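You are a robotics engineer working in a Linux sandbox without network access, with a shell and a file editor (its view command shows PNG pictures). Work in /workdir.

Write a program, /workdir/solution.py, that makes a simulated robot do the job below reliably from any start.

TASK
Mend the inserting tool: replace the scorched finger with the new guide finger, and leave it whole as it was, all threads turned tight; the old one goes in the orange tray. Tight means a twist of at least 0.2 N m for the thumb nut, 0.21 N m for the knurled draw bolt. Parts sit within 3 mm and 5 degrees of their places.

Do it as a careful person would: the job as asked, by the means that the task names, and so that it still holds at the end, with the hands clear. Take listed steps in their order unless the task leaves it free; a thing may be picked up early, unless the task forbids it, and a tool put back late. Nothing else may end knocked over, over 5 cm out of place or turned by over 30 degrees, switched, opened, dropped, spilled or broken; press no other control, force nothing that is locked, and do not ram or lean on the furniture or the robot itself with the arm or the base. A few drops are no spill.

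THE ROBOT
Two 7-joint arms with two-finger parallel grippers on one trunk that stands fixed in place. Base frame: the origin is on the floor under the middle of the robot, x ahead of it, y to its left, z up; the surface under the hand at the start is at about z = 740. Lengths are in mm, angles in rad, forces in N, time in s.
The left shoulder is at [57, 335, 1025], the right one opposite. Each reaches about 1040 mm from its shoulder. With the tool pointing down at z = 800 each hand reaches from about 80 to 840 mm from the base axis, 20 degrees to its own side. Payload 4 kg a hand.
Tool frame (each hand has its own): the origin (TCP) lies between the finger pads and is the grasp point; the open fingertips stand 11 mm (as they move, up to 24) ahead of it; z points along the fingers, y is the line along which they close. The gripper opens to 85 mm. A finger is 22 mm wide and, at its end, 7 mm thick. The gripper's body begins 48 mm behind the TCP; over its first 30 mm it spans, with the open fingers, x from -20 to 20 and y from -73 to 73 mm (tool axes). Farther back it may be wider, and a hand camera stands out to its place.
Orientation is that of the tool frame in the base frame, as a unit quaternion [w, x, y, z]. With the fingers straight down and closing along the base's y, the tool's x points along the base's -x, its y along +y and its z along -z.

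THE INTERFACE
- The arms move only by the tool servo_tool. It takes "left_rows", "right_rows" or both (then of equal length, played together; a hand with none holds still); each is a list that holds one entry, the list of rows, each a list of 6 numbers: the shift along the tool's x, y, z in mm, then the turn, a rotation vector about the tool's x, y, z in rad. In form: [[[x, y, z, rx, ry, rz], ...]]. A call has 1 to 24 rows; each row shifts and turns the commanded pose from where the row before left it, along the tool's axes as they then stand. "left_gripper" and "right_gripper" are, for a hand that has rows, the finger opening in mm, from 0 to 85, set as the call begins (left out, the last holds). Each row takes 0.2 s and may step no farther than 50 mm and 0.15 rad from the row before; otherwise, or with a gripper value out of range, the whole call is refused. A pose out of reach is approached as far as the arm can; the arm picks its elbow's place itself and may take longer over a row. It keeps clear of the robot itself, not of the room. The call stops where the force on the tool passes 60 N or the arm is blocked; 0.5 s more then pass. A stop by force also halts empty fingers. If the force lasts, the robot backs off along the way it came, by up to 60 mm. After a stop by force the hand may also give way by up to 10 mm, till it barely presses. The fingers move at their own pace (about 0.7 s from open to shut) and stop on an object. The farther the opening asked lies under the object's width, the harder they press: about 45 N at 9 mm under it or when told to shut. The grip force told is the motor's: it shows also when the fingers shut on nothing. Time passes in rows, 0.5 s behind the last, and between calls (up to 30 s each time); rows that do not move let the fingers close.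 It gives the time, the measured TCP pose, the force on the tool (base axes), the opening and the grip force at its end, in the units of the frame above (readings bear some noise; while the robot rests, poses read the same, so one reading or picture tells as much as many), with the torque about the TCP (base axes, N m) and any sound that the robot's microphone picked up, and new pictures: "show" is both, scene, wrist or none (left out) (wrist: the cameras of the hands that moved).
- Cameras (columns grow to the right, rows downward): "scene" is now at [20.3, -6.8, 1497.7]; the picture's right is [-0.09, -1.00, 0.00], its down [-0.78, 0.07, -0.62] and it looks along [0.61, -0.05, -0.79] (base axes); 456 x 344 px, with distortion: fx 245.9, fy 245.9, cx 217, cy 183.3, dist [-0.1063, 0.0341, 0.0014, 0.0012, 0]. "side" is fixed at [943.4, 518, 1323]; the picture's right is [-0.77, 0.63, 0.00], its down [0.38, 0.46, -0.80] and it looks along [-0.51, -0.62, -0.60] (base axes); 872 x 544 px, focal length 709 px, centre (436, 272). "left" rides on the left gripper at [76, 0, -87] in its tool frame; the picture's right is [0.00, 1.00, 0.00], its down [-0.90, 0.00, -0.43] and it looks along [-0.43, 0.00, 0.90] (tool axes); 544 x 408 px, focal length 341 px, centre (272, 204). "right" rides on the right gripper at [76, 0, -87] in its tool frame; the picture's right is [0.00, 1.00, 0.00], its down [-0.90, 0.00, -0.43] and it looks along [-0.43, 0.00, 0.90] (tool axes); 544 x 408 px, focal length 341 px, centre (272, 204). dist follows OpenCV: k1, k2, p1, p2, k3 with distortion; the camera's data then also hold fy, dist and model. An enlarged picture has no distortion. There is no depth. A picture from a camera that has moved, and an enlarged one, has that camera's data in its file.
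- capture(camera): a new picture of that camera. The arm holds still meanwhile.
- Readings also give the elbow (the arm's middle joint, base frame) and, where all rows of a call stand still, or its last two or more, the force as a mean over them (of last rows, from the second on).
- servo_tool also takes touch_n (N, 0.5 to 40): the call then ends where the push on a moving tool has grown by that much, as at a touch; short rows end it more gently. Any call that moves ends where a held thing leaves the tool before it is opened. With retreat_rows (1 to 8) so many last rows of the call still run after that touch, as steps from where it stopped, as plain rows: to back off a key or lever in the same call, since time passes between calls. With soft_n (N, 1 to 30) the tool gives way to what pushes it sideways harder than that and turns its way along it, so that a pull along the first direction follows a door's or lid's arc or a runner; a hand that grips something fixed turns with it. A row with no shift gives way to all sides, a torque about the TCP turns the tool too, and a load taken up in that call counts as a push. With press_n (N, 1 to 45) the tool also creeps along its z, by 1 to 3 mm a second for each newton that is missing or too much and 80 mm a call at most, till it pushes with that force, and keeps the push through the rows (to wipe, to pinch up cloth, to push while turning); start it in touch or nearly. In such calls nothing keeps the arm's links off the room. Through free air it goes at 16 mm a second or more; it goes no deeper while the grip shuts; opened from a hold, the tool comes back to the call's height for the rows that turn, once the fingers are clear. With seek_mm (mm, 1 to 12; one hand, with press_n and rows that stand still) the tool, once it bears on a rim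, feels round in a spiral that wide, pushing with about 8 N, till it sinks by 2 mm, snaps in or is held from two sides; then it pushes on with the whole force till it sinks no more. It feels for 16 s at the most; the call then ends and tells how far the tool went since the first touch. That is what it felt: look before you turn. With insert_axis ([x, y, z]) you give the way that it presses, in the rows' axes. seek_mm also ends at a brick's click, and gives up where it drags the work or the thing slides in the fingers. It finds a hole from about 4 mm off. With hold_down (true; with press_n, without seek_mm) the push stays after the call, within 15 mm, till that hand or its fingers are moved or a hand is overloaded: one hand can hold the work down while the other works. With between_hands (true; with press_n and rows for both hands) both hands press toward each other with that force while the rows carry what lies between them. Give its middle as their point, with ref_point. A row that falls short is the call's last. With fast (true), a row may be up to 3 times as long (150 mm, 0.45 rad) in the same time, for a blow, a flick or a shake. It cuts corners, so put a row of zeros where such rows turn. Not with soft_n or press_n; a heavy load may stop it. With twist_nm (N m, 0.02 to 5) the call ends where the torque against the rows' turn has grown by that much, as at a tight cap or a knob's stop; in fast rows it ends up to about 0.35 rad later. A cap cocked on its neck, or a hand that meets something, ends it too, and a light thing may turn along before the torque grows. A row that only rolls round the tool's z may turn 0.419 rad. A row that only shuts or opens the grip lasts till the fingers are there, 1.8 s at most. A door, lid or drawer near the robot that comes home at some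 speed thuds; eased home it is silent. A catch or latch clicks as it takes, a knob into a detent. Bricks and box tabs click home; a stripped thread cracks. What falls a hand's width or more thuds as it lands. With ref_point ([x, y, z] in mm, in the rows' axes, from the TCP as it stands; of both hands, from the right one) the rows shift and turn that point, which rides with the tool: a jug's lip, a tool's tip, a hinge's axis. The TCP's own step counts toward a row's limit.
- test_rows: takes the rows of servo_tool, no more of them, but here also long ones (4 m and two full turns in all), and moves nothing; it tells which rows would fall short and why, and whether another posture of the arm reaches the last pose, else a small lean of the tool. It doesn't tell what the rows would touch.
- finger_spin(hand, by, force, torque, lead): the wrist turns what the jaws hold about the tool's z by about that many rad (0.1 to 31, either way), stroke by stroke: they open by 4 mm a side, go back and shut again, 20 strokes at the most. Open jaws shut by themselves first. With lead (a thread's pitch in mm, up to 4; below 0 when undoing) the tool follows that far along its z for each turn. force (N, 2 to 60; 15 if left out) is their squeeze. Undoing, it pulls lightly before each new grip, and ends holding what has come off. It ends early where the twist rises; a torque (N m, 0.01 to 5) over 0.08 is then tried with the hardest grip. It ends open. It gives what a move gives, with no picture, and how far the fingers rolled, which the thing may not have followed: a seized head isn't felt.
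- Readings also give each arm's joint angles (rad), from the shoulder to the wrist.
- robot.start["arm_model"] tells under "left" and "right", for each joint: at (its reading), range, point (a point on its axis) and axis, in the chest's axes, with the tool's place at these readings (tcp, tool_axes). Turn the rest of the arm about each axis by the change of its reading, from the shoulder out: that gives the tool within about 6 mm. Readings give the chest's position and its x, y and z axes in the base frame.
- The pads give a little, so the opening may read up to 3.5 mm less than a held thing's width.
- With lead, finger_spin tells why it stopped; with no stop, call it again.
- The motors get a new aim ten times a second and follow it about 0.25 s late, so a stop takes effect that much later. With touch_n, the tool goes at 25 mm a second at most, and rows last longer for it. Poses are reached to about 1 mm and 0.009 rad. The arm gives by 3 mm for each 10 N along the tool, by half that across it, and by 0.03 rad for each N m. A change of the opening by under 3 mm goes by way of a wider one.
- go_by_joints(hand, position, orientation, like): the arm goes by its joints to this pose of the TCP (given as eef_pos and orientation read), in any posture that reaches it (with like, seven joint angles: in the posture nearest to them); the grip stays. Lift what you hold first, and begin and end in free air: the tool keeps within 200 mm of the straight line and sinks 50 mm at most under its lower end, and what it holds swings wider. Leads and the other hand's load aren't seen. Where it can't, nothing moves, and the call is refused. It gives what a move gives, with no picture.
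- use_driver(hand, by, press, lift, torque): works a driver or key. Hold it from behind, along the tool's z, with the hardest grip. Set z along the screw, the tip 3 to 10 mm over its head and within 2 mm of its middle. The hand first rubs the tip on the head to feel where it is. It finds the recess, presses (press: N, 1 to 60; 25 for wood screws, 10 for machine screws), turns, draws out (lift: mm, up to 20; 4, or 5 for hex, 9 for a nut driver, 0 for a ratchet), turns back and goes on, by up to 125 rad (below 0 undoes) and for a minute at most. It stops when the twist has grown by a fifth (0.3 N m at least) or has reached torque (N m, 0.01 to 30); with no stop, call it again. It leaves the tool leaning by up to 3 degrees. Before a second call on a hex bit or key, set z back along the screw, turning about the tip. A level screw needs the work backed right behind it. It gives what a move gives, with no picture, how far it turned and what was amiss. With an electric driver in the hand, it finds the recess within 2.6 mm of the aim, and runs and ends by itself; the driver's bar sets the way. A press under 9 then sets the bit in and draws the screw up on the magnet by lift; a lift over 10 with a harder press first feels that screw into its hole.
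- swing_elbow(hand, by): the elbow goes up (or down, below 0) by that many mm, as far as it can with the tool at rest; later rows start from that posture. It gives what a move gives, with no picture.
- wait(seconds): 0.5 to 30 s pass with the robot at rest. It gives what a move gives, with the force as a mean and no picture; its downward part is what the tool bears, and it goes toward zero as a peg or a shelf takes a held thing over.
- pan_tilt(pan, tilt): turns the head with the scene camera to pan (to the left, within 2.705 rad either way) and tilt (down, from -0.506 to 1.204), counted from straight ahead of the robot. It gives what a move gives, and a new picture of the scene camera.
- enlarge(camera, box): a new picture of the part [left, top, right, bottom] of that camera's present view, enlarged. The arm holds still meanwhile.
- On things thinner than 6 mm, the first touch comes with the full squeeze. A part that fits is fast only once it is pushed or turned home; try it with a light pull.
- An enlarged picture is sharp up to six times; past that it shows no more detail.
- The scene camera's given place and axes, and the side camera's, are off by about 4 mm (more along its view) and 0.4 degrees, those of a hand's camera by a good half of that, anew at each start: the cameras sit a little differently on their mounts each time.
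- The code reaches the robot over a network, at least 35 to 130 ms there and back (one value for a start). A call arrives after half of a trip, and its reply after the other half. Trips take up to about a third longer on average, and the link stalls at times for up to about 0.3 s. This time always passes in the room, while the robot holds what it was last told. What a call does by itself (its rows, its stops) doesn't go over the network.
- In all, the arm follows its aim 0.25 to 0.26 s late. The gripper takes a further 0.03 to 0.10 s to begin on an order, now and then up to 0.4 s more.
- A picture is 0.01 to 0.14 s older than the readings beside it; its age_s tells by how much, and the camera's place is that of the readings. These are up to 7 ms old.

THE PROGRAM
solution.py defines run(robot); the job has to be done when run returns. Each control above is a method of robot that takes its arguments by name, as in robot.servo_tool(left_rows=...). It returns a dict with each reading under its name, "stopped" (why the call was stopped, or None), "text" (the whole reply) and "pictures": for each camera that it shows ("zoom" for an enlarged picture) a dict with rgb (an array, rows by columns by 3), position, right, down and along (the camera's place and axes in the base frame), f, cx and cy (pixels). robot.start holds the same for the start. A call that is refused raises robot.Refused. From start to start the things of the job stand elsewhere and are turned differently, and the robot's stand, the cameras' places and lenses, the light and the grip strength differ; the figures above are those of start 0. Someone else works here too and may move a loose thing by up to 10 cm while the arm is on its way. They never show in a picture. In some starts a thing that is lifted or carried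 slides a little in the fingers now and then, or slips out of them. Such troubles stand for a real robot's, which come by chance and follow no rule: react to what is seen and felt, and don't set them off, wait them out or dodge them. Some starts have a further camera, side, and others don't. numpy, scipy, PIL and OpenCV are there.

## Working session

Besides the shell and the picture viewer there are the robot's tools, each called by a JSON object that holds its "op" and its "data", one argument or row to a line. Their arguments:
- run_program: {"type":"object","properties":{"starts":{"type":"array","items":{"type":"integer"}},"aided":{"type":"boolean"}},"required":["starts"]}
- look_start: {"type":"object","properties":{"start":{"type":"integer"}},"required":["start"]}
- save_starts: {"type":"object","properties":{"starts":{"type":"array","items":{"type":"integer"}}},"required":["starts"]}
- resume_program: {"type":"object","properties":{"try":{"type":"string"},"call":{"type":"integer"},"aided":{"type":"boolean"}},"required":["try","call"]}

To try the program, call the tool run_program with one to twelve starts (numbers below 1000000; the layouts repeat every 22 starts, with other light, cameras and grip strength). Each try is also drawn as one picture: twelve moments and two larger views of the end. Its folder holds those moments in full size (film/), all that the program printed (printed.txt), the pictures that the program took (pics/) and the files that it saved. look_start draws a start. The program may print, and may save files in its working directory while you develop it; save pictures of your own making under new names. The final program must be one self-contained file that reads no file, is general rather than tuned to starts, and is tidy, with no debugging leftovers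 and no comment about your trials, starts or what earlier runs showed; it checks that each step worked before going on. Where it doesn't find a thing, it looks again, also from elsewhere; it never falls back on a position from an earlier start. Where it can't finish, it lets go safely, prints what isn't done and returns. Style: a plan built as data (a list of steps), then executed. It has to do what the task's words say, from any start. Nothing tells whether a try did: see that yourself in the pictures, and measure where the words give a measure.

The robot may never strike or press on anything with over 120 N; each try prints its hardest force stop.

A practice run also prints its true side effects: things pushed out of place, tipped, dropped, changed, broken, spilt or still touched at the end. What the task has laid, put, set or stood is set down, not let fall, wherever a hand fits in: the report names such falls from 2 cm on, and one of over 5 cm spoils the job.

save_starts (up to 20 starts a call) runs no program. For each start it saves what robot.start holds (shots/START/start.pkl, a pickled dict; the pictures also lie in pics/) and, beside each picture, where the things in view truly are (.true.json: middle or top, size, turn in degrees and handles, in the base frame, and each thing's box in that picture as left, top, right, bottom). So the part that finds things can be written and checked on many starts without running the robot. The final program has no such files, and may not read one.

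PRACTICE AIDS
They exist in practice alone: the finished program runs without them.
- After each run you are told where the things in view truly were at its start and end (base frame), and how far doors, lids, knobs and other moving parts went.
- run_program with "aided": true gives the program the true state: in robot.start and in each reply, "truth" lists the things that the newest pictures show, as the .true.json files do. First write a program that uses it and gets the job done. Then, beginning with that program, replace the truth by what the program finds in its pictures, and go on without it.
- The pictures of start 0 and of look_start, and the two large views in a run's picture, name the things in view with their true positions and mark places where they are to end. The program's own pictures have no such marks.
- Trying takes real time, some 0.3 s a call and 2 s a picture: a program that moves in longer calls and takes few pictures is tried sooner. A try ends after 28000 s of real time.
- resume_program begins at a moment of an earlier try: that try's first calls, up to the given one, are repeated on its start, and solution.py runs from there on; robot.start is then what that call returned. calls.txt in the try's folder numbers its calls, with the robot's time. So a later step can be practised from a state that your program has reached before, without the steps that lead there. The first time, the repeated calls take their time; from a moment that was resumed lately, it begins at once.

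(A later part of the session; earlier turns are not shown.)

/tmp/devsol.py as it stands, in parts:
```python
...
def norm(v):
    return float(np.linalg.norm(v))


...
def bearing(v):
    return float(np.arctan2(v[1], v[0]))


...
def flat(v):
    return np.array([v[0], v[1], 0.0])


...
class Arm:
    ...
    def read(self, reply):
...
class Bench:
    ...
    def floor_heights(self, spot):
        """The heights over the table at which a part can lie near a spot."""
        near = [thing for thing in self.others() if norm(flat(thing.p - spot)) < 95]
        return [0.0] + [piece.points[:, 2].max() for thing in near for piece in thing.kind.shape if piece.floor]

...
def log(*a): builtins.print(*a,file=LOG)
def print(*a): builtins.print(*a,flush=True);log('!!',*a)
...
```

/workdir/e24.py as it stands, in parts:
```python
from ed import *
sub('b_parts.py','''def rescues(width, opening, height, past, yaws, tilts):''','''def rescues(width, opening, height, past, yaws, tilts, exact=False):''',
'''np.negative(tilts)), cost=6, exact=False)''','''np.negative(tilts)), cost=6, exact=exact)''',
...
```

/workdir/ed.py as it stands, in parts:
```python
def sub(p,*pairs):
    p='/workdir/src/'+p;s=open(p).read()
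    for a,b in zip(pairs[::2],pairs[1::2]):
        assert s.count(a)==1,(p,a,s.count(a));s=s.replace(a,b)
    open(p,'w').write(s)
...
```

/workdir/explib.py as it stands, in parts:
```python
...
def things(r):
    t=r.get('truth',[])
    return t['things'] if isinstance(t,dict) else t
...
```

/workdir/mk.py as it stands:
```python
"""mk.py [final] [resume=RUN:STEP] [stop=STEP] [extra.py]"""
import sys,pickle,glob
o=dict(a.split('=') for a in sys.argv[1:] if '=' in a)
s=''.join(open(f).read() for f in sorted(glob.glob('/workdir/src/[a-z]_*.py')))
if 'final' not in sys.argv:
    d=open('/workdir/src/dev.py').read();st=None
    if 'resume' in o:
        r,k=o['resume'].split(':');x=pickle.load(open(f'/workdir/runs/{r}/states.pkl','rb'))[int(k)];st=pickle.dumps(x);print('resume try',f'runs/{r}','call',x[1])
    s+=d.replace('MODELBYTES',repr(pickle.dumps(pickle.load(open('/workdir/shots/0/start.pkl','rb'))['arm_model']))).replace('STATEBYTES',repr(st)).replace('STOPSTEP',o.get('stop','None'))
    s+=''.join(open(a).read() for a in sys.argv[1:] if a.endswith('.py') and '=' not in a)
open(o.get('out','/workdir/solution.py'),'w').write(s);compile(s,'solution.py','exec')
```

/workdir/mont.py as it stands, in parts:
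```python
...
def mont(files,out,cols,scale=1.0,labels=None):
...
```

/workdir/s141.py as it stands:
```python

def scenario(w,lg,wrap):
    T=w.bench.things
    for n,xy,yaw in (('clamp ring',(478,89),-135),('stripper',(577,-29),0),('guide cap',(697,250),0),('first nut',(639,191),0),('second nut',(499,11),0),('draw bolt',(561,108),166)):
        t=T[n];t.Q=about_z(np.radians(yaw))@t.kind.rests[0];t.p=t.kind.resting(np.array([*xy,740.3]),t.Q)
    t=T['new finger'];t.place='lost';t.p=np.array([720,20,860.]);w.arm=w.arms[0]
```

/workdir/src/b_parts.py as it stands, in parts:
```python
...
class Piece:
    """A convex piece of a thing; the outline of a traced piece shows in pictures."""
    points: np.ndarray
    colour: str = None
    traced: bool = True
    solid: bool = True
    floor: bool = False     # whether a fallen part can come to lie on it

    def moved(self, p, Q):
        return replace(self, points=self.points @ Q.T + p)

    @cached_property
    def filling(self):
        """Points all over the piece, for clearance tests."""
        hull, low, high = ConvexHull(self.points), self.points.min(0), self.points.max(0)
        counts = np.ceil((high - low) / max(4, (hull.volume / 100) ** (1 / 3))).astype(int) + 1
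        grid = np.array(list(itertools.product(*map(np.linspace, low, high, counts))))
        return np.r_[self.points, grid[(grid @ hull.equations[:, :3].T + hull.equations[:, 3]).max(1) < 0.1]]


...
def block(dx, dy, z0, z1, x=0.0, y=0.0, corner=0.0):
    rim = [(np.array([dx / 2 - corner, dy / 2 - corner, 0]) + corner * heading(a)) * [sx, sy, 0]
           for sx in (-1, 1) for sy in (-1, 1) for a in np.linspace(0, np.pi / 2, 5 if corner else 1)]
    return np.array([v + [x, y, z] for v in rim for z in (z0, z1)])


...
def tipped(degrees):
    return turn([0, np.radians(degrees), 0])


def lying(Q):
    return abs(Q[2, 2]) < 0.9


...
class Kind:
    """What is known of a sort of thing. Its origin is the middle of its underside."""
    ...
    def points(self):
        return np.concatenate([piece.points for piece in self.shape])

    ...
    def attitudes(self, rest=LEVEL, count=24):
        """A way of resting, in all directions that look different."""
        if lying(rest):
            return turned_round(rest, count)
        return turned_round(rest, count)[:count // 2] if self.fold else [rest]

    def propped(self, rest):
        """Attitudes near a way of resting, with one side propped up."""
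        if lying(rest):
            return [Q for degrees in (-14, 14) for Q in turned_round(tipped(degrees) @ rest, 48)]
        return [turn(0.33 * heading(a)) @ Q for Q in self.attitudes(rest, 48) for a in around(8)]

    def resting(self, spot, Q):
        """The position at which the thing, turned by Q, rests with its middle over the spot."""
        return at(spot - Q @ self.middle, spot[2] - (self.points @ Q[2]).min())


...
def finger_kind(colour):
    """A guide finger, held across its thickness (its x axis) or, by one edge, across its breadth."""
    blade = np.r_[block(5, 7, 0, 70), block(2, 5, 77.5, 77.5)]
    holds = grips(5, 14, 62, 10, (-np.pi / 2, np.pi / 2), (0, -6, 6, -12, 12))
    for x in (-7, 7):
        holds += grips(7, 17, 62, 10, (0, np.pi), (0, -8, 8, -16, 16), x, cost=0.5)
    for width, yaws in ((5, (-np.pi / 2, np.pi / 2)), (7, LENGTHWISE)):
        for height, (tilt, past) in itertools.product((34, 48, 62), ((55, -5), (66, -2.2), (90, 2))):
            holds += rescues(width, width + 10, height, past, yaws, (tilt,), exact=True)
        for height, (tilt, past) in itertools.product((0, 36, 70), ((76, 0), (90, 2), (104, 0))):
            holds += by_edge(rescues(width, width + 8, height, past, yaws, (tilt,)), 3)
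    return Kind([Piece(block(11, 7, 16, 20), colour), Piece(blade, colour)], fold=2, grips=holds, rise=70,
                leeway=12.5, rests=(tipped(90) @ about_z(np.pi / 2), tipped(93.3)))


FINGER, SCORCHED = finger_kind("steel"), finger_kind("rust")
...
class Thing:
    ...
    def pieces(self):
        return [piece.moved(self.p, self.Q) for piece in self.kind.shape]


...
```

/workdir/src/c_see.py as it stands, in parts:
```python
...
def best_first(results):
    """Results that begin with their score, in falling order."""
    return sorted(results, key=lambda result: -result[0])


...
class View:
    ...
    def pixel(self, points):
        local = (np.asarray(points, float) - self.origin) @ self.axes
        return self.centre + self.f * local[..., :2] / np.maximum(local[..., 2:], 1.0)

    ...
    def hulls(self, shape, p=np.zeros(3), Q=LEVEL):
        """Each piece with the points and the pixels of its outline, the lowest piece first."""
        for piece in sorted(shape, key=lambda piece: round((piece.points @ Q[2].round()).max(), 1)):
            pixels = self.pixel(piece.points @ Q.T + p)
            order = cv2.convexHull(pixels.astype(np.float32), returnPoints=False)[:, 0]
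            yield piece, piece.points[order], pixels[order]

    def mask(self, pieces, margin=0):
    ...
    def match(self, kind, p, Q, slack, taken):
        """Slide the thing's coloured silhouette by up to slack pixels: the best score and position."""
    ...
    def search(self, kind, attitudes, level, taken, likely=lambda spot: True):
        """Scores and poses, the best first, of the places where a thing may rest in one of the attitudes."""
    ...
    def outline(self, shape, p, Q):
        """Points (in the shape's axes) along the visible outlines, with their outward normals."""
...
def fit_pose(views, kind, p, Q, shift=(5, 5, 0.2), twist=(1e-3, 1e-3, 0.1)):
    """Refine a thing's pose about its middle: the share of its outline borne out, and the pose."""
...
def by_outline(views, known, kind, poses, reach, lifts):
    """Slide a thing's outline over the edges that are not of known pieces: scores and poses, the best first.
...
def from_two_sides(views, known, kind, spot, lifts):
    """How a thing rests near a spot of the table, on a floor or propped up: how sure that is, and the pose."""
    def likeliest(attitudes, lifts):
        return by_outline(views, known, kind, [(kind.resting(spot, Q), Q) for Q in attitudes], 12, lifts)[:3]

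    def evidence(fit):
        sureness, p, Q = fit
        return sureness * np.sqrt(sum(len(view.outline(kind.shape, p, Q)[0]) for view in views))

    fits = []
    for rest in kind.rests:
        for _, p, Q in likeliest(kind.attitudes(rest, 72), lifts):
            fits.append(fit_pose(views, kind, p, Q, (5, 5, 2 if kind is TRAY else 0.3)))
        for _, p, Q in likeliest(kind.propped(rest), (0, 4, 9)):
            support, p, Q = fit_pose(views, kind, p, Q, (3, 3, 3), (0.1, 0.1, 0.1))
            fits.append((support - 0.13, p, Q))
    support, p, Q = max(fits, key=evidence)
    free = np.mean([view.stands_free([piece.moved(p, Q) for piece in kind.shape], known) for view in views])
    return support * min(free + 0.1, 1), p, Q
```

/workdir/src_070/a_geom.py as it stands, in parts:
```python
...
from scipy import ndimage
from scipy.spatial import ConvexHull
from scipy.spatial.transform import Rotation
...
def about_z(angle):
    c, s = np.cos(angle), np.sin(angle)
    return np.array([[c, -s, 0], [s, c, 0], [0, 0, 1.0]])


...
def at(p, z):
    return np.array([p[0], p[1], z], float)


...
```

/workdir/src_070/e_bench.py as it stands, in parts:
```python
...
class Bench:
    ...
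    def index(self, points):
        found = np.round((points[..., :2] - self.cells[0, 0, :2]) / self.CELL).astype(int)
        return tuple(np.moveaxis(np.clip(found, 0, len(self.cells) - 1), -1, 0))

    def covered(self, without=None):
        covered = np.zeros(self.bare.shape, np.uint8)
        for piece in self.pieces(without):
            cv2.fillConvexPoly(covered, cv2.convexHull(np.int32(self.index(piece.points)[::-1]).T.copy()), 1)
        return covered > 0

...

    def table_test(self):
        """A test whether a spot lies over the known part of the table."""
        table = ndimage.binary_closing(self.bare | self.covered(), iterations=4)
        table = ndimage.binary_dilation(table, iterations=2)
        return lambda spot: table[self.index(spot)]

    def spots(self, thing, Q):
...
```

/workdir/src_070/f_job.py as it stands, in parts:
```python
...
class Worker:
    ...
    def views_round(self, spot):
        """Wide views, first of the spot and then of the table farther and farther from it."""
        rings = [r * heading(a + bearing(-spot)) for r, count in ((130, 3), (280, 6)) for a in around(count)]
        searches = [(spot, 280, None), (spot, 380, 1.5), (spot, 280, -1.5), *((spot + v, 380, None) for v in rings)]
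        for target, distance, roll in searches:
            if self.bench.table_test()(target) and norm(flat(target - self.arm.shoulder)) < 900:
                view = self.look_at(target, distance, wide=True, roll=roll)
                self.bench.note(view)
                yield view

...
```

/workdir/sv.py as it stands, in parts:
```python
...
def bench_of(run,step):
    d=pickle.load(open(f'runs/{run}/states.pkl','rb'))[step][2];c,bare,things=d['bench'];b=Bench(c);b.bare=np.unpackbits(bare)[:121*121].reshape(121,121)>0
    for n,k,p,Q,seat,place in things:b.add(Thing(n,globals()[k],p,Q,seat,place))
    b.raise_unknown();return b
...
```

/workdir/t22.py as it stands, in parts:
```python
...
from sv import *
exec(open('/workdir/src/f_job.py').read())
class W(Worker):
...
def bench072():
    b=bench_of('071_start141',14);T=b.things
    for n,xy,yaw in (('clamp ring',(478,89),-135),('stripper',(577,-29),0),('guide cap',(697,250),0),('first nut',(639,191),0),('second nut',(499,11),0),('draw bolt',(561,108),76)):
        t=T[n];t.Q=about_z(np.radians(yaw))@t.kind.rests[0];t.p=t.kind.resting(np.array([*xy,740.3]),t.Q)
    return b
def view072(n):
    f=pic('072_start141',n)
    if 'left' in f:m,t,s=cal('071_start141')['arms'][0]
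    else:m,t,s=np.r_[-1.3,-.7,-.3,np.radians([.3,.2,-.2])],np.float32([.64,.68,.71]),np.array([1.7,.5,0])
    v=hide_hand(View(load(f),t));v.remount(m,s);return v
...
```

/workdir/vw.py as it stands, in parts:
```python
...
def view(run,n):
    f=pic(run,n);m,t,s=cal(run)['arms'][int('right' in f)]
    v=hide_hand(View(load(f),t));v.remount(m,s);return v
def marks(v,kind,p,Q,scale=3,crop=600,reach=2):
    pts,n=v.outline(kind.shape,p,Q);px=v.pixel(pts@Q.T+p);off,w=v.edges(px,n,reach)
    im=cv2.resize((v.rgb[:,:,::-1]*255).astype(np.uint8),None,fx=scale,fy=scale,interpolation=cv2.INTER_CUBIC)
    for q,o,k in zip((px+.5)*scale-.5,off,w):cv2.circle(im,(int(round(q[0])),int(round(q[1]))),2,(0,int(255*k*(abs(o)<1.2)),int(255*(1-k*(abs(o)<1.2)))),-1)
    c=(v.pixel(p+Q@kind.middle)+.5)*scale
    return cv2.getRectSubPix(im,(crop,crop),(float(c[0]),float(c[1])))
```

```bash
cd /workdir && python3 - <<'EOF'
from ed import sub
sub('e_bench.py',
'''    def table_test(self):
        """A test whether a spot lies over the known part of the table."""
        table = ndimage.binary_closing(self.bare | self.covered(), iterations=4)
        table = ndimage.binary_dilation(table, iterations=2)
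        return lambda spot: table[self.index(spot)]
''','''    def table_test(self):
        """A test whether a spot has known table all round it."""
        table = ndimage.binary_closing(self.bare | self.covered(), iterations=4)
        table = ndimage.uniform_filter(table.astype(float), 5) > 0.82
        return lambda spot: table[self.index(spot)]
''')
sub('f_job.py',
'''            if self.bench.table_test()(target) and norm(flat(target - self.arm.shoulder)) < 900:
''','''            if (target is spot or self.bench.table_test()(target)) and norm(flat(target - self.arm.shoulder)) < 900:
''')
EOF
export OMP_NUM_THREADS=1; timeout 250 python3 t22.py | head -16; sed -n '287,292p;312,317p;544,549p;563,568p' runs/072_start141/log.txt | sed -e 's/ F .*//' | cut -c1-150
```

```text
072 261 vis 1 0.57@3 f1.00 | 0.31@2 f1.00
072 305 vis 1 0.43@2 f1.00
072 317 vis 1 0.42@2 f1.00
072 327 vis 1 0.42@1 f1.00 | 0.15@214 f1.00
072 334 vis 1 0.62@4 f1.00 | 0.21@47 f1.00
072 346 vis 1 0.40@1 f1.00
072 422 vis 1 0.29@1 f1.00 | 0.28@182 f0.85
072 436 vis 1 0.56@9 f0.94
072 446 vis 1 0.47@10 f1.00 | 0.27@185 f0.85
072 456 vis 1 0.56@2 f1.00 | 0.35@182 f0.91 | 0.14@221 f0.77
072 545 vis 0 0.26@195 f0.82 | 0.17@88 f0.98
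072 555 vis 1 0.23@2 f1.00 | 0.16@197 f0.79
072 570 vis 1 0.25@198 f0.70 | 0.22@1 f1.00 | 0.18@198 f0.50 | 0.14@52 f1.00
072 578 vis 1 0.55@2 f1.00
072 588 vis 1 0.51@1 f1.00
072 600 vis 1 0.55@2 f1.00 | 0.28@206 f0.67
> study new finger [585.3  25.5 744.8] tilt 93
  #423 [884.4] l rows=6 gripp=85.0: [573.   18.  870.6] lean [ 0.1 -0.1] y20
  #424 capture left None
  #425 [889.3] l rows=20 gripp=85.0: [590.7  40.1 870.7] lean [ 0.1 -0.2] y-120
  #426 capture left None
> from_two_sides 0.64 [613.9   2.2 745.1] tilt 86 
> study new finger [590.6  31.5 743.9] tilt 90
  #437 [908.8] l rows=10 gripp=85.0: [575.9  24.1 869.4] lean [-0.1  0.3] y20
  #438 capture left None
  #439 [913.0] l rows=17 gripp=85.0: [593.5  47.3 870.3] lean [0.2 0.1] y-100
  #440 capture left None
> from_two_sides 0.46 [566.9  61.6 751.4] tilt 91 
> study new finger [589.6  31.3 743.9] tilt 90
  #571 [1141.4] l rows=6 gripp=85.0: [573.6  27.8 870.4] lean [ 0.  -0.2] y20
  #572 capture left None
  #573 [1145.7] l rows=17 gripp=85.0: [593.3  46.3 868.9] lean [0.2 0.1] y-100
  #574 capture left None
> from_two_sides 0.47 [565.8  62.8 751. ] tilt 90 
> study new finger [590.6  31.5 743.9] tilt 90
  #579 [1158.1] l rows=5 gripp=85.0: [594.5  45.2 869.2] lean [-0.  -0.2] y-100
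  #580 capture left None
  #581 [1162.4] l rows=17 gripp=85.0: [576.2  26.1 869.2] lean [0.2 0. ] y20
  #582 capture left None
> from_two_sides 0.50 [565.2  61.8 750.9] tilt 91 Traceback (most recent call last):
  File "/workdir/t22.py", line 34, in <module>
    for r in P.imap(one,C):print(r,flush=True)
                           ~~~~~^^^^^^^^^^^^^^
BrokenPipeError: [Errno 32] Broken pipe
Exception ignored on flushing sys.stdout:
BrokenPipeError: [Errno 32] Broken pipe
```

```bash
cd /workdir && cat > t23.py <<'EOF'
from t22 import *
b=bench072();b.things['new finger'].place='lost';known=b.pieces();kind=FINGER;ims=[]
for a,c,xy in ((424,426,(585.3,25.5)),(438,440,(590.6,31.5)),(580,582,(590.6,31.5))):
    views=[view072(a),view072(c)];spot=np.array([*xy,740.4]);lifts=b.floor_heights(spot);print(a,lifts)
    def likeliest(att,lifts):return by_outline(views,known,kind,[(kind.resting(spot,Q),Q) for Q in att],12,lifts)[:3]
    F=[]
    for rest in kind.rests:
        for tag,att,l,args in(('flat',kind.attitudes(rest,72),lifts,((5,5,.3),)),('prop',kind.propped(rest),(0,4,9),((3,3,3),(.1,.1,.1)))):
            for s,p,Q in likeliest(att,l):
                su,p,Q=fit_pose(views,kind,p,Q,*args);F.append((su-.13*(tag=='prop'),p,Q))
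                print(f'  {tag} {s:.1f} sup {su:.2f}',p+Q@kind.middle,'dir %.0f'%np.degrees(bearing(Q[:,2])),'zz %.2f xz %.2f'%(Q[2,2],Q[2,0]),sum(len(v.outline(kind.shape,p,Q)[0]) for v in views))
    _,p,Q=best_first(F)[0]
    ims+=[marks(v,kind,p,Q,3,450) for v in views]
mont(ims,'v/a.png',3,1)
EOF
python3 t23.py
```

```text
424 [0.0]
  flat 5.7 sup 0.45 [585.86  26.1  743.94] dir -40 zz 0.00 xz -0.00 189
  flat 5.5 sup 0.42 [585.07  26.78 743.93] dir 140 zz -0.00 xz 0.00 189
  flat 4.3 sup 0.43 [583.53  25.69 743.95] dir 142 zz -0.00 xz -0.00 189
  prop 4.8 sup 0.52 [584.13  23.36 755.47] dir -43 zz 0.20 xz 0.04 194
  prop 4.6 sup 0.50 [581.7   25.89 754.14] dir 137 zz -0.20 xz -0.04 194
  prop 4.5 sup 0.79 [583.86  26.49 747.6 ] dir 141 zz 0.06 xz -0.02 193
  flat 5.7 sup 0.46 [584.61  25.92 744.93] dir -39 zz -0.06 xz -1.00 192
  flat 4.5 sup 0.34 [584.38  26.26 744.74] dir 139 zz -0.06 xz -1.00 192
  flat 3.9 sup 0.46 [585.22  25.43 744.93] dir -39 zz -0.06 xz -1.00 191
  prop 4.5 sup 0.38 [585.15  25.4  745.35] dir 141 zz 0.07 xz -1.00 193
  prop 4.2 sup 0.44 [585.56  25.59 746.3 ] dir -38 zz -0.00 xz -1.00 193
  prop 3.8 sup 0.40 [583.83  25.65 747.92] dir -39 zz -0.07 xz -1.00 196
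438 [0.0]
  flat 4.9 sup 0.42 [590.3   31.51 744.23] dir 129 zz -0.00 xz 0.00 190
  flat 4.8 sup 0.42 [590.54  31.23 744.22] dir -51 zz 0.00 xz -0.00 193
  flat 4.1 sup 0.40 [589.61  32.4  744.21] dir 129 zz -0.00 xz -0.00 191
  prop 4.2 sup 0.58 [591.14  31.62 751.08] dir -51 zz -0.01 xz -0.21 197
  prop 4.1 sup 0.44 [589.38  30.68 754.3 ] dir -54 zz 0.26 xz 0.21 193
  prop 4.0 sup 0.38 [588.93  31.21 754.41] dir 126 zz -0.25 xz -0.21 194
  flat 3.8 sup 0.29 [589.72  30.98 744.79] dir -50 zz -0.06 xz -1.00 195
  flat 3.7 sup 0.31 [591.    31.9  744.81] dir -52 zz -0.06 xz -1.00 194
  flat 3.2 sup 0.29 [590.31  32.97 744.84] dir 131 zz -0.06 xz -1.00 192
  prop 3.4 sup 0.30 [591.43  32.07 749.81] dir -53 zz 0.15 xz -0.99 194
  prop 3.3 sup 0.22 [591.26  31.29 750.97] dir -52 zz -0.27 xz -0.96 200
  prop 3.2 sup 0.28 [588.96  29.89 750.51] dir -47 zz -0.27 xz -0.96 199
580 [0.0]
  flat 5.2 sup 0.44 [590.07  31.83 744.01] dir 129 zz 0.00 xz 0.00 191
  flat 5.0 sup 0.47 [590.55  31.26 744.03] dir -51 zz -0.00 xz 0.00 191
  flat 4.3 sup 0.47 [590.66  31.12 744.03] dir -51 zz -0.00 xz 0.00 191
  prop 4.2 sup 0.50 [589.13  30.97 753.53] dir -54 zz 0.25 xz 0.23 193
  prop 4.1 sup 0.39 [591.79  30.64 746.21] dir -52 zz -0.07 xz -0.00 194
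  prop 4.1 sup 0.44 [589.58  30.59 752.9 ] dir 127 zz -0.17 xz -0.23 196
  flat 4.0 sup 0.28 [589.55  30.96 744.83] dir -50 zz -0.06 xz -1.00 193
  flat 3.5 sup 0.28 [590.94  32.24 744.81] dir -52 zz -0.06 xz -1.00 193
  flat 3.5 sup 0.32 [590.22  33.19 744.85] dir 130 zz -0.06 xz -1.00 192
  prop 3.5 sup 0.31 [591.52  31.44 750.93] dir -52 zz 0.11 xz -0.99 196
  prop 3.4 sup 0.19 [592.51  31.16 753.29] dir -54 zz -0.35 xz -0.94 199
  prop 3.2 sup 0.31 [590.1   30.35 750.46] dir -48 zz 0.17 xz -0.98 191
```

View /workdir/v/a.png

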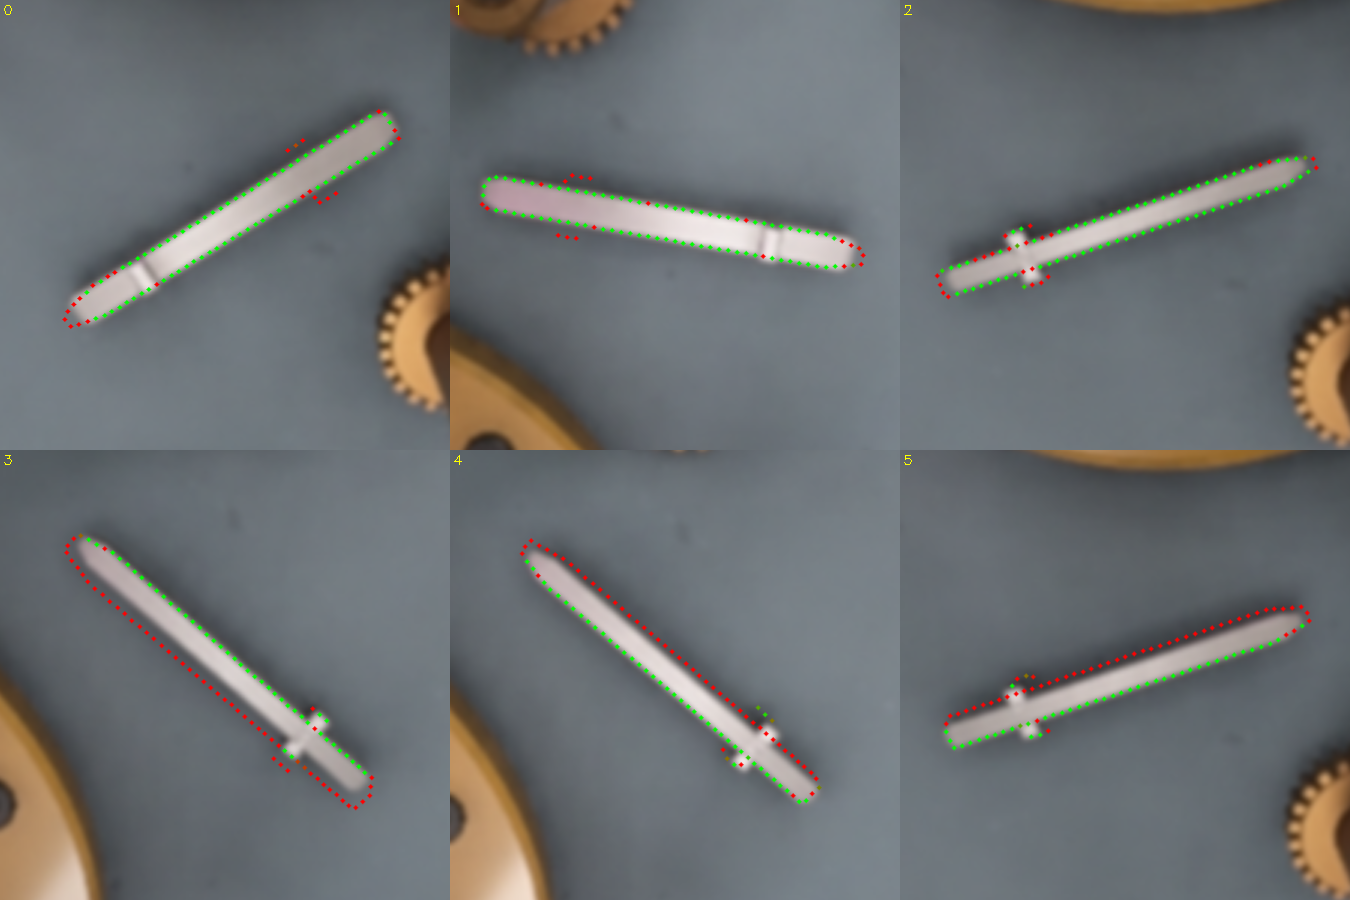

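```bash
cd /workdir && cat > t24.py <<'EOF'
"""two-sided looks, replayed"""
from t22 import *
def studies(run):
    L=open(f'runs/{run}/log.txt').read().split('\n');out=[];caps=[]
    for i,l in enumerate(L):
        if l.startswith('=== '):step=int(l.split()[1])
        m=re.match(r'> study (.*?) \[(.*?)\]',l)
        if m:name,mid,caps=m[1],np.array(m[2].split(),float),[]
        m=re.match(r'  #(\d+) capture (left|right)',l)
        if m:caps.append(int(m[1]))
        if l.startswith('> from_two_sides'):
            t=next((re.search(r'at \[(.*?)\] yaw (\S+) .* tilt (\d+) ',x) for x in L[i:] if x.startswith('> located '+name) and 'TRUE' in x),None)
            if t and norm(flat(np.array(eval(t[1]))-mid))<25:out.append((run,step,name,mid,caps[:2],np.array(eval(t[1])),float(t[2]),int(t[3])))
    return out
def one(c):
    run,step,name,mid,caps,tp,yaw,tilt=c
    b=bench072() if run[:3]=='072' else bench_of(run,step);views=[view072(n) if run[:3]=='072' else view(run,n) for n in caps]
    th=b.things[name];th.place='lost';spot=at(mid,b.things["tool's body"].p[2])
    s,p,Q=from_two_sides(views,b.pieces(),th.kind,spot,b.floor_heights(spot))
    return f"{run[:3]}_{run[-2:]} {caps[0]} {name[-8:]:8} {s:.2f} err {np.round(p+Q@th.kind.middle-tp).astype(int)} tilt {np.degrees(np.arccos(Q[2,2])):.0f}/{tilt} "+(f"dir {np.degrees(bearing(Q[:,2])):.0f} yaw {yaw:.0f}" if 'fing' in name else '')
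if __name__=='__main__':
    from multiprocessing import Pool
    C=[c for r in sorted(glob.glob('runs/0[5-7]*_*/log.txt')) for c in studies(r.split('/')[1]) if re.search(sys.argv[1],c[2])]
    with Pool(2) as P:
        for r in P.imap(one,C):print(r,flush=True)
EOF
export OMP_NUM_THREADS=1; timeout 250 python3 t24.py . > /tmp/old.txt; python3 - <<'EOF'
from ed import sub
sub('b_parts.py',
'''    floor: bool = False     # whether a fallen part can come to lie on it
''','''    floor: bool = False     # whether a fallen part can come to lie on it
    mirrors: bool = False   # lying, its sides mirror the table, and only its upper face shows
''',
'''    return Kind([Piece(block(11, 7, 16, 20), colour), Piece(blade, colour)], fold=2, grips=holds, rise=70,
                leeway=12.5, rests=(tipped(90) @ about_z(np.pi / 2), tipped(93.3)))
''','''    shape = [Piece(points, colour, mirrors=colour == "steel") for points in (block(11, 7, 16, 20), blade)]
    return Kind(shape, fold=2, grips=holds, rise=70, leeway=12.5, rests=(tipped(90) @ about_z(np.pi / 2), tipped(93.3)))
''')
sub('c_see.py',
'''            pixels = self.pixel(piece.points @ Q.T + p)
            order = cv2.convexHull(pixels.astype(np.float32), returnPoints=False)[:, 0]
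            yield piece, piece.points[order], pixels[order]
''','''            points = piece.points[piece.points[:, :2] @ Q[2, :2] > 0] if piece.mirrors and lying(Q) else piece.points
            pixels = self.pixel(points @ Q.T + p)
            order = cv2.convexHull(pixels.astype(np.float32), returnPoints=False)[:, 0]
            yield piece, points[order], pixels[order]
''',
'''            fits.append((support - 0.13, p, Q))
''','''            if props.query(body @ Q.T + p)[0].min() < 7:
                fits.append((support - 0.13, p, Q))
''',
'''    fits = []
    for rest in kind.rests:
''','''    props = KDTree(np.concatenate([piece.filling for piece in known if piece.solid]))
    body, fits = np.concatenate([piece.filling for piece in kind.shape if piece.solid]), []
    for rest in kind.rests:
''')
sub('a_geom.py','from scipy.spatial import ConvexHull','from scipy.spatial import ConvexHull, KDTree')
EOF
timeout 250 python3 t24.py . > /tmp/new.txt; paste -d'|' /tmp/old.txt <(cut -c21- /tmp/new.txt)
```

```text
050_66 75 raw bolt 0.52 err [-1  1 -2] tilt 82/82 |.52 err [-1  1 -2] tilt 82/82 
050_66 185 irst nut 0.53 err [ 0  0 -1] tilt 180/180 |0.53 err [ 0  0 -1] tilt 180/180 
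050_66 279 d finger 0.69 err [ 0  1 -1] tilt 93/93 dir 40 yaw 40|0.69 err [ 0  1 -1] tilt 93/93 dir 40 yaw 40
050_66 294 d finger 0.65 err [ 0  1 -1] tilt 93/93 dir 40 yaw 40|0.65 err [ 0  1 -1] tilt 93/93 dir 40 yaw 40
050_66 309 d finger 0.67 err [0 1 4] tilt 100/93 dir 42 yaw 41|0.67 err [0 1 4] tilt 100/93 dir 42 yaw 41
050_66 322 d finger 0.65 err [1 1 3] tilt 84/93 dir 39 yaw 41|0.64 err [-2  0 -1] tilt 93/93 dir -140 yaw 41
050_66 334 d finger 0.66 err [1 1 3] tilt 85/93 dir 39 yaw 41|0.65 err [ 1  2 -1] tilt 93/93 dir 41 yaw 41
050_66 358 d finger 0.67 err [ 0  0 -1] tilt 93/93 dir -135 yaw -135|0.67 err [ 0  0 -1] tilt 93/93 dir -135 yaw -135
050_66 479 irst nut 0.53 err [0 1 0] tilt 180/180 |0.53 err [0 1 0] tilt 180/180 
050_67 83 uide cap 0.75 err [ 0 -1 -2] tilt 23/23 |.75 err [ 0 -1 -2] tilt 23/23 
050_67 228 cond nut 0.52 err [-1 -1 -2] tilt 90/90 |0.52 err [-1 -1 -2] tilt 90/90 
050_67 270 d finger 0.73 err [ 0  0 -1] tilt 90/90 dir 45 yaw 135|0.73 err [ 0  0 -1] tilt 90/90 dir 45 yaw 135
050_69 89 uide cap 0.74 err [ 0  1 -1] tilt 90/90 |.74 err [ 0  1 -1] tilt 90/90 
050_69 107 stripper 0.65 err [ 0  0 -1] tilt 0/0 |0.65 err [ 0  0 -1] tilt 0/0 
050_69 257 d finger 0.59 err [0 1 0] tilt 93/93 dir -20 yaw -19|0.59 err [0 1 0] tilt 93/93 dir -20 yaw -19
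050_71 155 irst nut 0.64 err [1 0 0] tilt 0/0 |0.64 err [1 0 0] tilt 0/0 
050_71 249 d finger 0.72 err [0 0 0] tilt 90/90 dir -128 yaw -38|0.72 err [0 0 0] tilt 90/90 dir -128 yaw -38
050_71 271 d finger 0.71 err [1 0 0] tilt 90/90 dir -158 yaw -67|0.71 err [1 0 0] tilt 90/90 dir -158 yaw -67
050_71 292 w finger 0.61 err [1 0 0] tilt 93/93 dir 71 yaw -109|0.88 err [1 0 0] tilt 93/93 dir 71 yaw -109
051_66 109 stripper 0.62 err [ 0  1 -1] tilt 0/0 |0.62 err [ 0  1 -1] tilt 0/0 
051_66 173 irst nut 0.50 err [ 0  2 -2] tilt 90/90 |0.50 err [ 0  2 -2] tilt 90/90 
051_66 184 irst nut 0.50 err [ 0  1 -2] tilt 90/90 |0.50 err [ 0  1 -2] tilt 90/90 
051_66 201 irst nut 0.53 err [ 0  1 -2] tilt 90/90 |0.53 err [ 0  1 -2] tilt 90/90 
051_66 213 irst nut 0.53 err [ 0  1 -2] tilt 90/90 |0.53 err [ 0  1 -2] tilt 90/90 
051_66 225 irst nut 0.50 err [ 0  1 -1] tilt 90/90 |0.50 err [ 0  1 -1] tilt 90/90 
051_66 237 irst nut 0.51 err [ 0  2 -2] tilt 90/90 |0.51 err [ 0  2 -2] tilt 90/90 
051_66 272 irst nut 0.48 err [ 0  2 -2] tilt 90/90 |0.48 err [ 0  2 -2] tilt 90/90 
051_66 284 irst nut 0.55 err [ 0  1 -2] tilt 90/90 |0.55 err [ 0  1 -2] tilt 90/90 
051_67 109 stripper 0.64 err [ 0 -1 -2] tilt 98/99 |0.64 err [ 0 -1 -2] tilt 98/99 
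051_67 182 irst nut 0.63 err [ 0  0 -1] tilt 0/0 |0.63 err [ 0  0 -1] tilt 0/0 
051_67 198 irst nut 0.19 err [  6   9 -11] tilt 90/0 |0.19 err [  6   9 -11] tilt 90/0 
051_67 237 irst nut 0.64 err [ 0 -1 -1] tilt 0/0 |0.64 err [ 0 -1 -1] tilt 0/0 
051_68 100 stripper 0.68 err [-2  0 -1] tilt 0/0 |0.68 err [-2  0 -1] tilt 0/0 
051_68 121 stripper 0.21 err [ 18 -24 -23] tilt 98/0 |0.21 err [ 18 -24 -23] tilt 98/0 
051_68 128 stripper 0.26 err [ -7   5 -14] tilt 0/0 |0.26 err [ -7   5 -14] tilt 0/0 
051_68 144 stripper 0.61 err [-1  0 -1] tilt 0/0 |0.61 err [-1  0 -1] tilt 0/0 
051_69 114 stripper 0.22 err [-11  -7 -91] tilt 98/0 |0.22 err [-11  -7 -91] tilt 98/0 
051_70 100 stripper 0.76 err [-18   0  -1] tilt 98/99 |0.76 err [-18   0  -1] tilt 98/99 
051_70 246 cond nut 0.21 err [-22   0 -48] tilt 90/0 |0.21 err [-22   0 -48] tilt 90/0 
051_70 250 cond nut 0.22 err [ 13 -23 -48] tilt 90/0 |0.22 err [ 13 -23 -48] tilt 90/0 
051_71 100 stripper 0.56 err [ 0 -1 -1] tilt 114/112 |0.56 err [ 0 -1 -1] tilt 114/112 
051_72 108 stripper 0.63 err [ 0  1 -2] tilt 0/0 |0.63 err [ 0  1 -2] tilt 0/0 
051_72 194 irst nut 0.46 err [0 1 0] tilt 180/180 |0.46 err [0 1 0] tilt 180/180 
051_72 256 cond nut 0.39 err [-1 -2 -7] tilt 0/138 |0.39 err [-1 -2 -7] tilt 0/138 
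051_73 107 stripper 0.62 err [ 0  0 -1] tilt 0/0 |0.62 err [ 0  0 -1] tilt 0/0 
051_74 100 stripper 0.61 err [ 1 -1 -3] tilt 0/0 |0.61 err [ 1 -1 -3] tilt 0/0 
051_74 191 irst nut 0.39 err [ 1 -2 -2] tilt 27/27 |0.39 err [ 1 -2 -2] tilt 27/27 
051_74 279 cond nut 0.60 err [ 1 -2 -2] tilt 0/0 |0.60 err [ 1 -2 -2] tilt 0/0 
051_74 301 amp ring 0.71 err [ 2 -2 -2] tilt 0/0 |0.71 err [ 2 -2 -2] tilt 0/0 
051_75 106 stripper 0.63 err [ 0 -1 -1] tilt 114/112 |0.63 err [ 0 -1 -1] tilt 114/112 
051_75 182 irst nut 0.44 err [ 0 -1  4] tilt 180/180 |0.44 err [ 0 -1  4] tilt 180/180 
053_04 253 d finger 0.80 err [ 0  1 -1] tilt 93/93 dir 68 yaw 68|0.80 err [ 0  1 -1] tilt 93/93 dir 68 yaw 68
053_08 249 d finger 0.67 err [-3  1  0] tilt 90/89 dir 158 yaw -112|0.67 err [-3  1  0] tilt 90/89 dir 158 yaw -112
053_14 242 d finger 0.90 err [0 0 1] tilt 90/90 dir 67 yaw -23|0.90 err [0 0 1] tilt 90/90 dir 67 yaw -23
053_14 471 raw bolt 0.44 err [ 0 -1  0] tilt 82/82 |0.44 err [ 0 -1  0] tilt 82/82 
053_15 240 d finger 0.82 err [-1 -1  1] tilt 90/90 dir 23 yaw 113|0.82 err [-1 -1  1] tilt 90/90 dir 23 yaw 113
060_15 315 cond nut 0.69 err [ 0 -1  1] tilt 0/0 |0.69 err [ 0 -1  1] tilt 0/0 
065_22 100 stripper 0.58 err [1 0 3] tilt 0/0 |0.58 err [1 0 3] tilt 0/0 
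068_04 423 w finger 0.59 err [ 0  1 -2] tilt 90/93 dir -164 yaw -164|0.90 err [-1  1 -1] tilt 93/93 dir -164 yaw -164
068_04 446 w finger 0.81 err [ 0  1 -1] tilt 93/93 dir 17 yaw 17|0.82 err [ 0  1 -1] tilt 93/93 dir 17 yaw 17
069_04 382 w finger 0.84 err [-1  1 -1] tilt 93/93 dir 76 yaw 76|0.84 err [-1  1 -1] tilt 93/93 dir 76 yaw 76
071_41 257 d finger 0.76 err [1 0 1] tilt 90/90 dir 47 yaw 137|0.76 err [1 0 1] tilt 90/90 dir 47 yaw 137
072_41 263 w finger 0.77 err [1 1 0] tilt 93/93 dir 49 yaw 49|0.81 err [1 0 0] tilt 93/93 dir 49 yaw 49
072_41 424 w finger 0.66 err [0 2 4] tilt 86/93 dir 141 yaw -39|0.89 err [1 0 1] tilt 93/93 dir -39 yaw -39
072_41 438 w finger 0.42 err [ 2 -1  1] tilt 90/90 dir -51 yaw 39|0.88 err [1 0 1] tilt 90/90 dir -51 yaw 39
072_41 572 w finger 0.46 err [2 0 8] tilt 91/90 dir -51 yaw 39|0.88 err [ 1 -1  1] tilt 90/90 dir -51 yaw 39
072_41 580 w finger 0.47 err [ 2 -1  1] tilt 90/90 dir -51 yaw 39|0.91 err [1 0 1] tilt 90/90 dir -51 yaw 39
072_41 699 w finger 0.53 err [2 0 7] tilt 91/90 dir -51 yaw 39|0.88 err [ 2 -1  1] tilt 90/90 dir -51 yaw 39
072_41 713 w finger 0.57 err [ 2 -1  1] tilt 90/90 dir -51 yaw 39|0.88 err [1 0 1] tilt 90/90 dir -51 yaw 39
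```

```bash
cd /workdir && sed -i 's/(561,108),166/(561,108),76/' s141.py && echo "    w.TRIES=6" >> s141.py && python3 mk.py resume=071_start141:14 stop=17 s141.py
```

```text
resume try runs/071_start141 call 259
```

{"op": "resume_program", "data": {
  "try": "runs/070_start141",
  "call": 268,
  "aided": true
}}

```text
start 141: the program ran to its end; ended at 790 s after 90 calls; force stops 0; side effects: none; picture: runs/074_start141/film.png
truly, at the start (base frame, mm): guide finger middle [696.0, 53.0, 797.0], turned -135.0 degrees; guide finger middle [716.0, 48.0, 797.0], turned -75.0 degrees; guide finger middle [730.0, 62.0, 797.0], turned -15.0 degrees; guide finger middle [725.0, 81.0, 797.0], turned 45.0 degrees; guide finger middle [605.0, -124.0, 783.0], turned -135.0 degrees; guide finger middle [691.0, 72.0, 797.0], turned 165.0 degrees; clamp ring middle [711.0, 67.0, 784.0], turned -135.0 degrees; bronze stripper middle [711.0, 67.0, 814.0], turned -135.0 degrees; guide cap middle [711.0, 67.0, 839.0], turned -135.0 degrees; thumb nut middle [755.0, 111.0, 798.0], turned -135.0 degrees; thumb nut middle [667.0, 23.0, 799.0], turned -135.0 degrees; knurled draw bolt middle [711.0, 67.0, 818.0], turned -135.0 degrees; scorched finger middle [705.0, 86.0, 797.0], turned 105.0 degrees; orange tray top [435.0, -110.0, 744.0], turned -135.0 degrees; orange tray middle [435.0, -110.0, 755.0], turned -135.0 degrees
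truly, at the end (base frame, mm): guide finger middle [697.0, 53.0, 797.0], turned -135.0 degrees; guide finger middle [716.0, 48.0, 797.0], turned -75.0 degrees; guide finger middle [730.0, 62.0, 797.0], turned -15.0 degrees; guide finger middle [725.0, 81.0, 797.0], turned 45.0 degrees; guide finger middle [706.0, 86.0, 797.0], turned 105.0 degrees; guide finger middle [692.0, 72.0, 797.0], turned 165.0 degrees; clamp ring middle [711.0, 67.0, 784.0], turned 45.0 degrees; bronze stripper middle [577.0, -29.0, 776.0], turned -134.0 degrees; guide cap middle [697.0, 250.0, 750.0], turned -135.0 degrees; thumb nut middle [639.0, 191.0, 748.0], turned 1.0 degrees; thumb nut middle [499.0, 11.0, 748.0], turned -12.0 degrees; knurled draw bolt middle [561.0, 108.0, 749.0], turned 166.0 degrees; scorched finger middle [430.0, -115.0, 747.0], turned 135.0 degrees; orange tray top [435.0, -110.0, 744.0], turned -135.0 degrees; inserting tool leaflet middle [848.0, -142.0, 873.0], turned -145.0 degrees; orange tray middle [435.0, -110.0, 755.0], turned -135.0 degrees
the clamp ring has slid in the hand; setting it straight
done 789.6 349 {'draw bolt': 28, 'first nut': 41, 'second nut': 41}
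```

```bash
cd /workdir && r=$(ls -d runs/*_start141 | tail -1) && grep -n -E "^(>|!!|===)" $r/log.txt | grep -v -E "> (sighting|lower)" | cut -c1-230 | awk '!s[substr($0,index($0,":"))]++' | head -70
```

```text
1:=== 14 bring ['new finger', 'tool'] call 259 t=0
9:> study new finger [731.9  14.8 744.8] tilt 93
14:> from_two_sides 0.82 [704.6 -15.9 760.6] tilt 93 
15:> located new finger flange [704.6 -15.9 760.6] TRUE-belief [-1.  -0.2 -0.4] at [729.0, 13.0, 758.0] yaw 49.0 (belief -131) tilt 93 (belief 93) 9s
16:> choose new finger flange->table right barred ('tool',) gripyaw 0 tilt 104 off [-23.1   0.   27.2] to [687.2 -74.8 747. ] yaw -41 tilt 93 posture [42.3  1.1 -0.3] [43.1  1.3 -2. ] 10.6s gaps 2.0 2.4
28:> calibrated right [711.2  67.3 740.4] 45.16 [ 0.  -0.4 -0.3] [ 0.3 -0.2  0.1] [1.7 0.4 0. ]
29:> choose new finger flange->table right barred ('tool',) gripyaw 0 tilt 104 off [-23.1   0.   27.2] to [687.2 -74.8 747. ] yaw -41 tilt 93 posture [42.3  1.1 -0.3] [43.1  1.3 -2. ] 1.3s gaps 2.0 2.4
31:> take new finger flange TRUE-belief [-1.  -0.2 -0.4] at [729.0, 13.0, 758.0] yaw 49.0 (belief -131) tilt 93 (belief 93)
39:> taken new finger TRUE-belief [-1.3  0.1  0.3] at [727.0, 13.0, 773.0] yaw 54.0 (belief -132) tilt 93 (belief 93)
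40:> choose new finger hand->table right barred ('tool',) gripyaw 0 tilt 104 off [-23.1   0.   27.2] to [687.  -75.1 747. ] yaw -42 tilt 93 posture [41.8  1.1 -0.3] [43.3  1.3 -2. ] 0.7s gaps 4.2 2.4
44:> load new finger TRUE-belief [-2.2  0.6 -0. ] at [657.0, -49.0, 779.0] yaw 140.0 (belief -46) tilt 93 (belief 94)
48:> height -0.5
51:> released new finger TRUE-belief [-2.2 -0.2 -0.8] at [655.0, -49.0, 744.0] yaw 138.0 (belief -42) tilt 93 (belief 93)
52:> choose new finger table->tool left barred () gripyaw 0 tilt 66 off [-24.4   0.   44.9] to [705.9  86.6 758.9] yaw -75 tilt 0 posture [175.    0.4   2.8] [159.4   0.9   2.4] 0.7s gaps 2.0 4.3
59:> located new finger table [684.7 -74.1 747. ] TRUE-belief [-0.8 -0.5 -0.8] at [655.0, -49.0, 744.0] yaw 138.0 (belief -42) tilt 93 (belief 93) 3s
60:> choose new finger table->tool left barred () gripyaw 0 tilt 66 off [-24.4   0.   44.9] to [705.9  86.6 758.9] yaw -75 tilt 0 posture [176.4   0.4   2.8] [159.4   0.9   2.4] 0.7s gaps 2.0 4.3
62:> take new finger table TRUE-belief [-0.8 -0.5 -0.8] at [655.0, -49.0, 744.0] yaw 138.0 (belief -42) tilt 93 (belief 93)
69:> taken new finger TRUE-belief [-0.4 -0.1 -0.3] at [655.0, -48.0, 759.0] yaw 138.0 (belief -41) tilt 93 (belief 93)
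70:> choose new finger hand->tool left barred () gripyaw 0 tilt 66 off [-25.7  -0.   45.3] to [705.9  86.6 758.9] yaw -75 tilt 0 posture [177.5   0.4   2.9] [159.7   0.9   2.4] 0.0s gaps 13.2 5.2
79:> height -0.9
82:> released new finger TRUE-belief [ 0.  -0.6 -0.7] at [706.0, 86.0, 797.0] yaw 105.0 (belief -75) tilt 0 (belief 0)
83:=== 15 check_stands ['new finger'] call 312 t=732.2
84:> choose new finger tool->tool left barred () gripyaw -90 tilt 0 off [ 0.   0.  76.5] to [705.9  86.6 758.9] yaw 105 tilt 0 posture [34.7  1.4  2.4] [34.7  1.4 -0.7] 0.1s gaps 2.4 2.4
94:=== 16 bring ['clamp ring', 'tool'] call 320 t=744.8
95:> choose clamp ring table->tool left barred () gripyaw 0 tilt 0 off [ 0.   0.  22.3] to [711.2  67.3 778.4] yaw 45 tilt 0 posture [250.7   0.7   1.4] [28.1  1.4 -1.3] 0.1s gaps 7.5 10.3
99:> located clamp ring table [478.9  89.7 740.3] TRUE-belief [-0.9 -0.7 -0.3] at [478.0, 89.0, 746.0] yaw -135.0 (belief -135) tilt 0 (belief 0) 2s
100:> choose clamp ring table->tool left barred () gripyaw 0 tilt 0 off [ 0.   0.  22.3] to [711.2  67.3 778.4] yaw 45 tilt 0 posture [250.3   0.7   1.4] [28.1  1.4 -1.3] 0.1s gaps 7.5 10.3
102:> take clamp ring table TRUE-belief [-0.9 -0.7 -0.3] at [478.0, 89.0, 746.0] yaw -135.0 (belief -135) tilt 0 (belief 0)
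110:> taken clamp ring TRUE-belief [-1.4 -1.3 -0.7] at [477.0, 88.0, 761.0] yaw -136.0 (belief -135) tilt 0 (belief 0)
111:> choose clamp ring hand->tool left barred () gripyaw 0 tilt 0 off [ 0.2  0.  21.4] to [711.2  67.3 778.4] yaw 45 tilt 0 posture [247.3   0.8   1.4] [28.4  1.4 -1.3] 0.0s gaps 20.0 9.4
119:> load clamp ring TRUE-belief [ 0.5  1.2 -0. ] at [711.0, 68.0, 852.0] yaw 45.0 (belief 45) tilt 0 (belief 0)
120:> has_slid False TRUE-belief [ 0.5  1.2 -0. ] at [711.0, 68.0, 852.0] yaw 45.0 (belief 45) tilt 0 (belief 0) 0.7s
123:> height 18.1
125:> load clamp ring TRUE-belief [ 0.6  0.8 -1.1] at [711.0, 67.0, 801.0] yaw 45.0 (belief 45) tilt 3 (belief 0)
126:> has_slid True TRUE-belief [-0.7  0.2 -0.7] at [711.0, 67.0, 801.0] yaw 45.0 (belief 45) tilt 3 (belief 2) 0.7s
127:!! the clamp ring has slid in the hand; setting it straight
130:> choose clamp ring hand->tool left barred () gripyaw 0 tilt 2 off [-0.5  0.5 21.8] to [711.2  67.3 778.4] yaw 45 tilt 0 posture [ 9.1  1.6 -1.2] [23.4  1.4 -1.2] 0.0s gaps 20.0 9.4
135:> load clamp ring TRUE-belief [-0.6  0.4 -0.3] at [711.0, 68.0, 852.0] yaw 45.0 (belief 45) tilt 1 (belief 0)
136:> has_slid False TRUE-belief [-0.6  0.4 -0.3] at [711.0, 68.0, 852.0] yaw 45.0 (belief 45) tilt 1 (belief 0) 0.6s
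140:> height -0.2
143:> released clamp ring TRUE-belief [-0.2 -0.3 -0.4] at [711.0, 67.0, 784.0] yaw 45.0 (belief 45) tilt 0 (belief 0)
144:!! done 789.6 349 {'draw bolt': 28, 'first nut': 41, 'second nut': 41}
```

```bash
cd /workdir && python3 mk.py final && awk 'length>120' solution.py | head; wc -l solution.py
```

```text
1844 solution.py
```

```bash
cd /workdir && cp solution.py sol_075.py && rm -rf src_075 && cp -r src src_075 && echo saved
```

```text
saved
```

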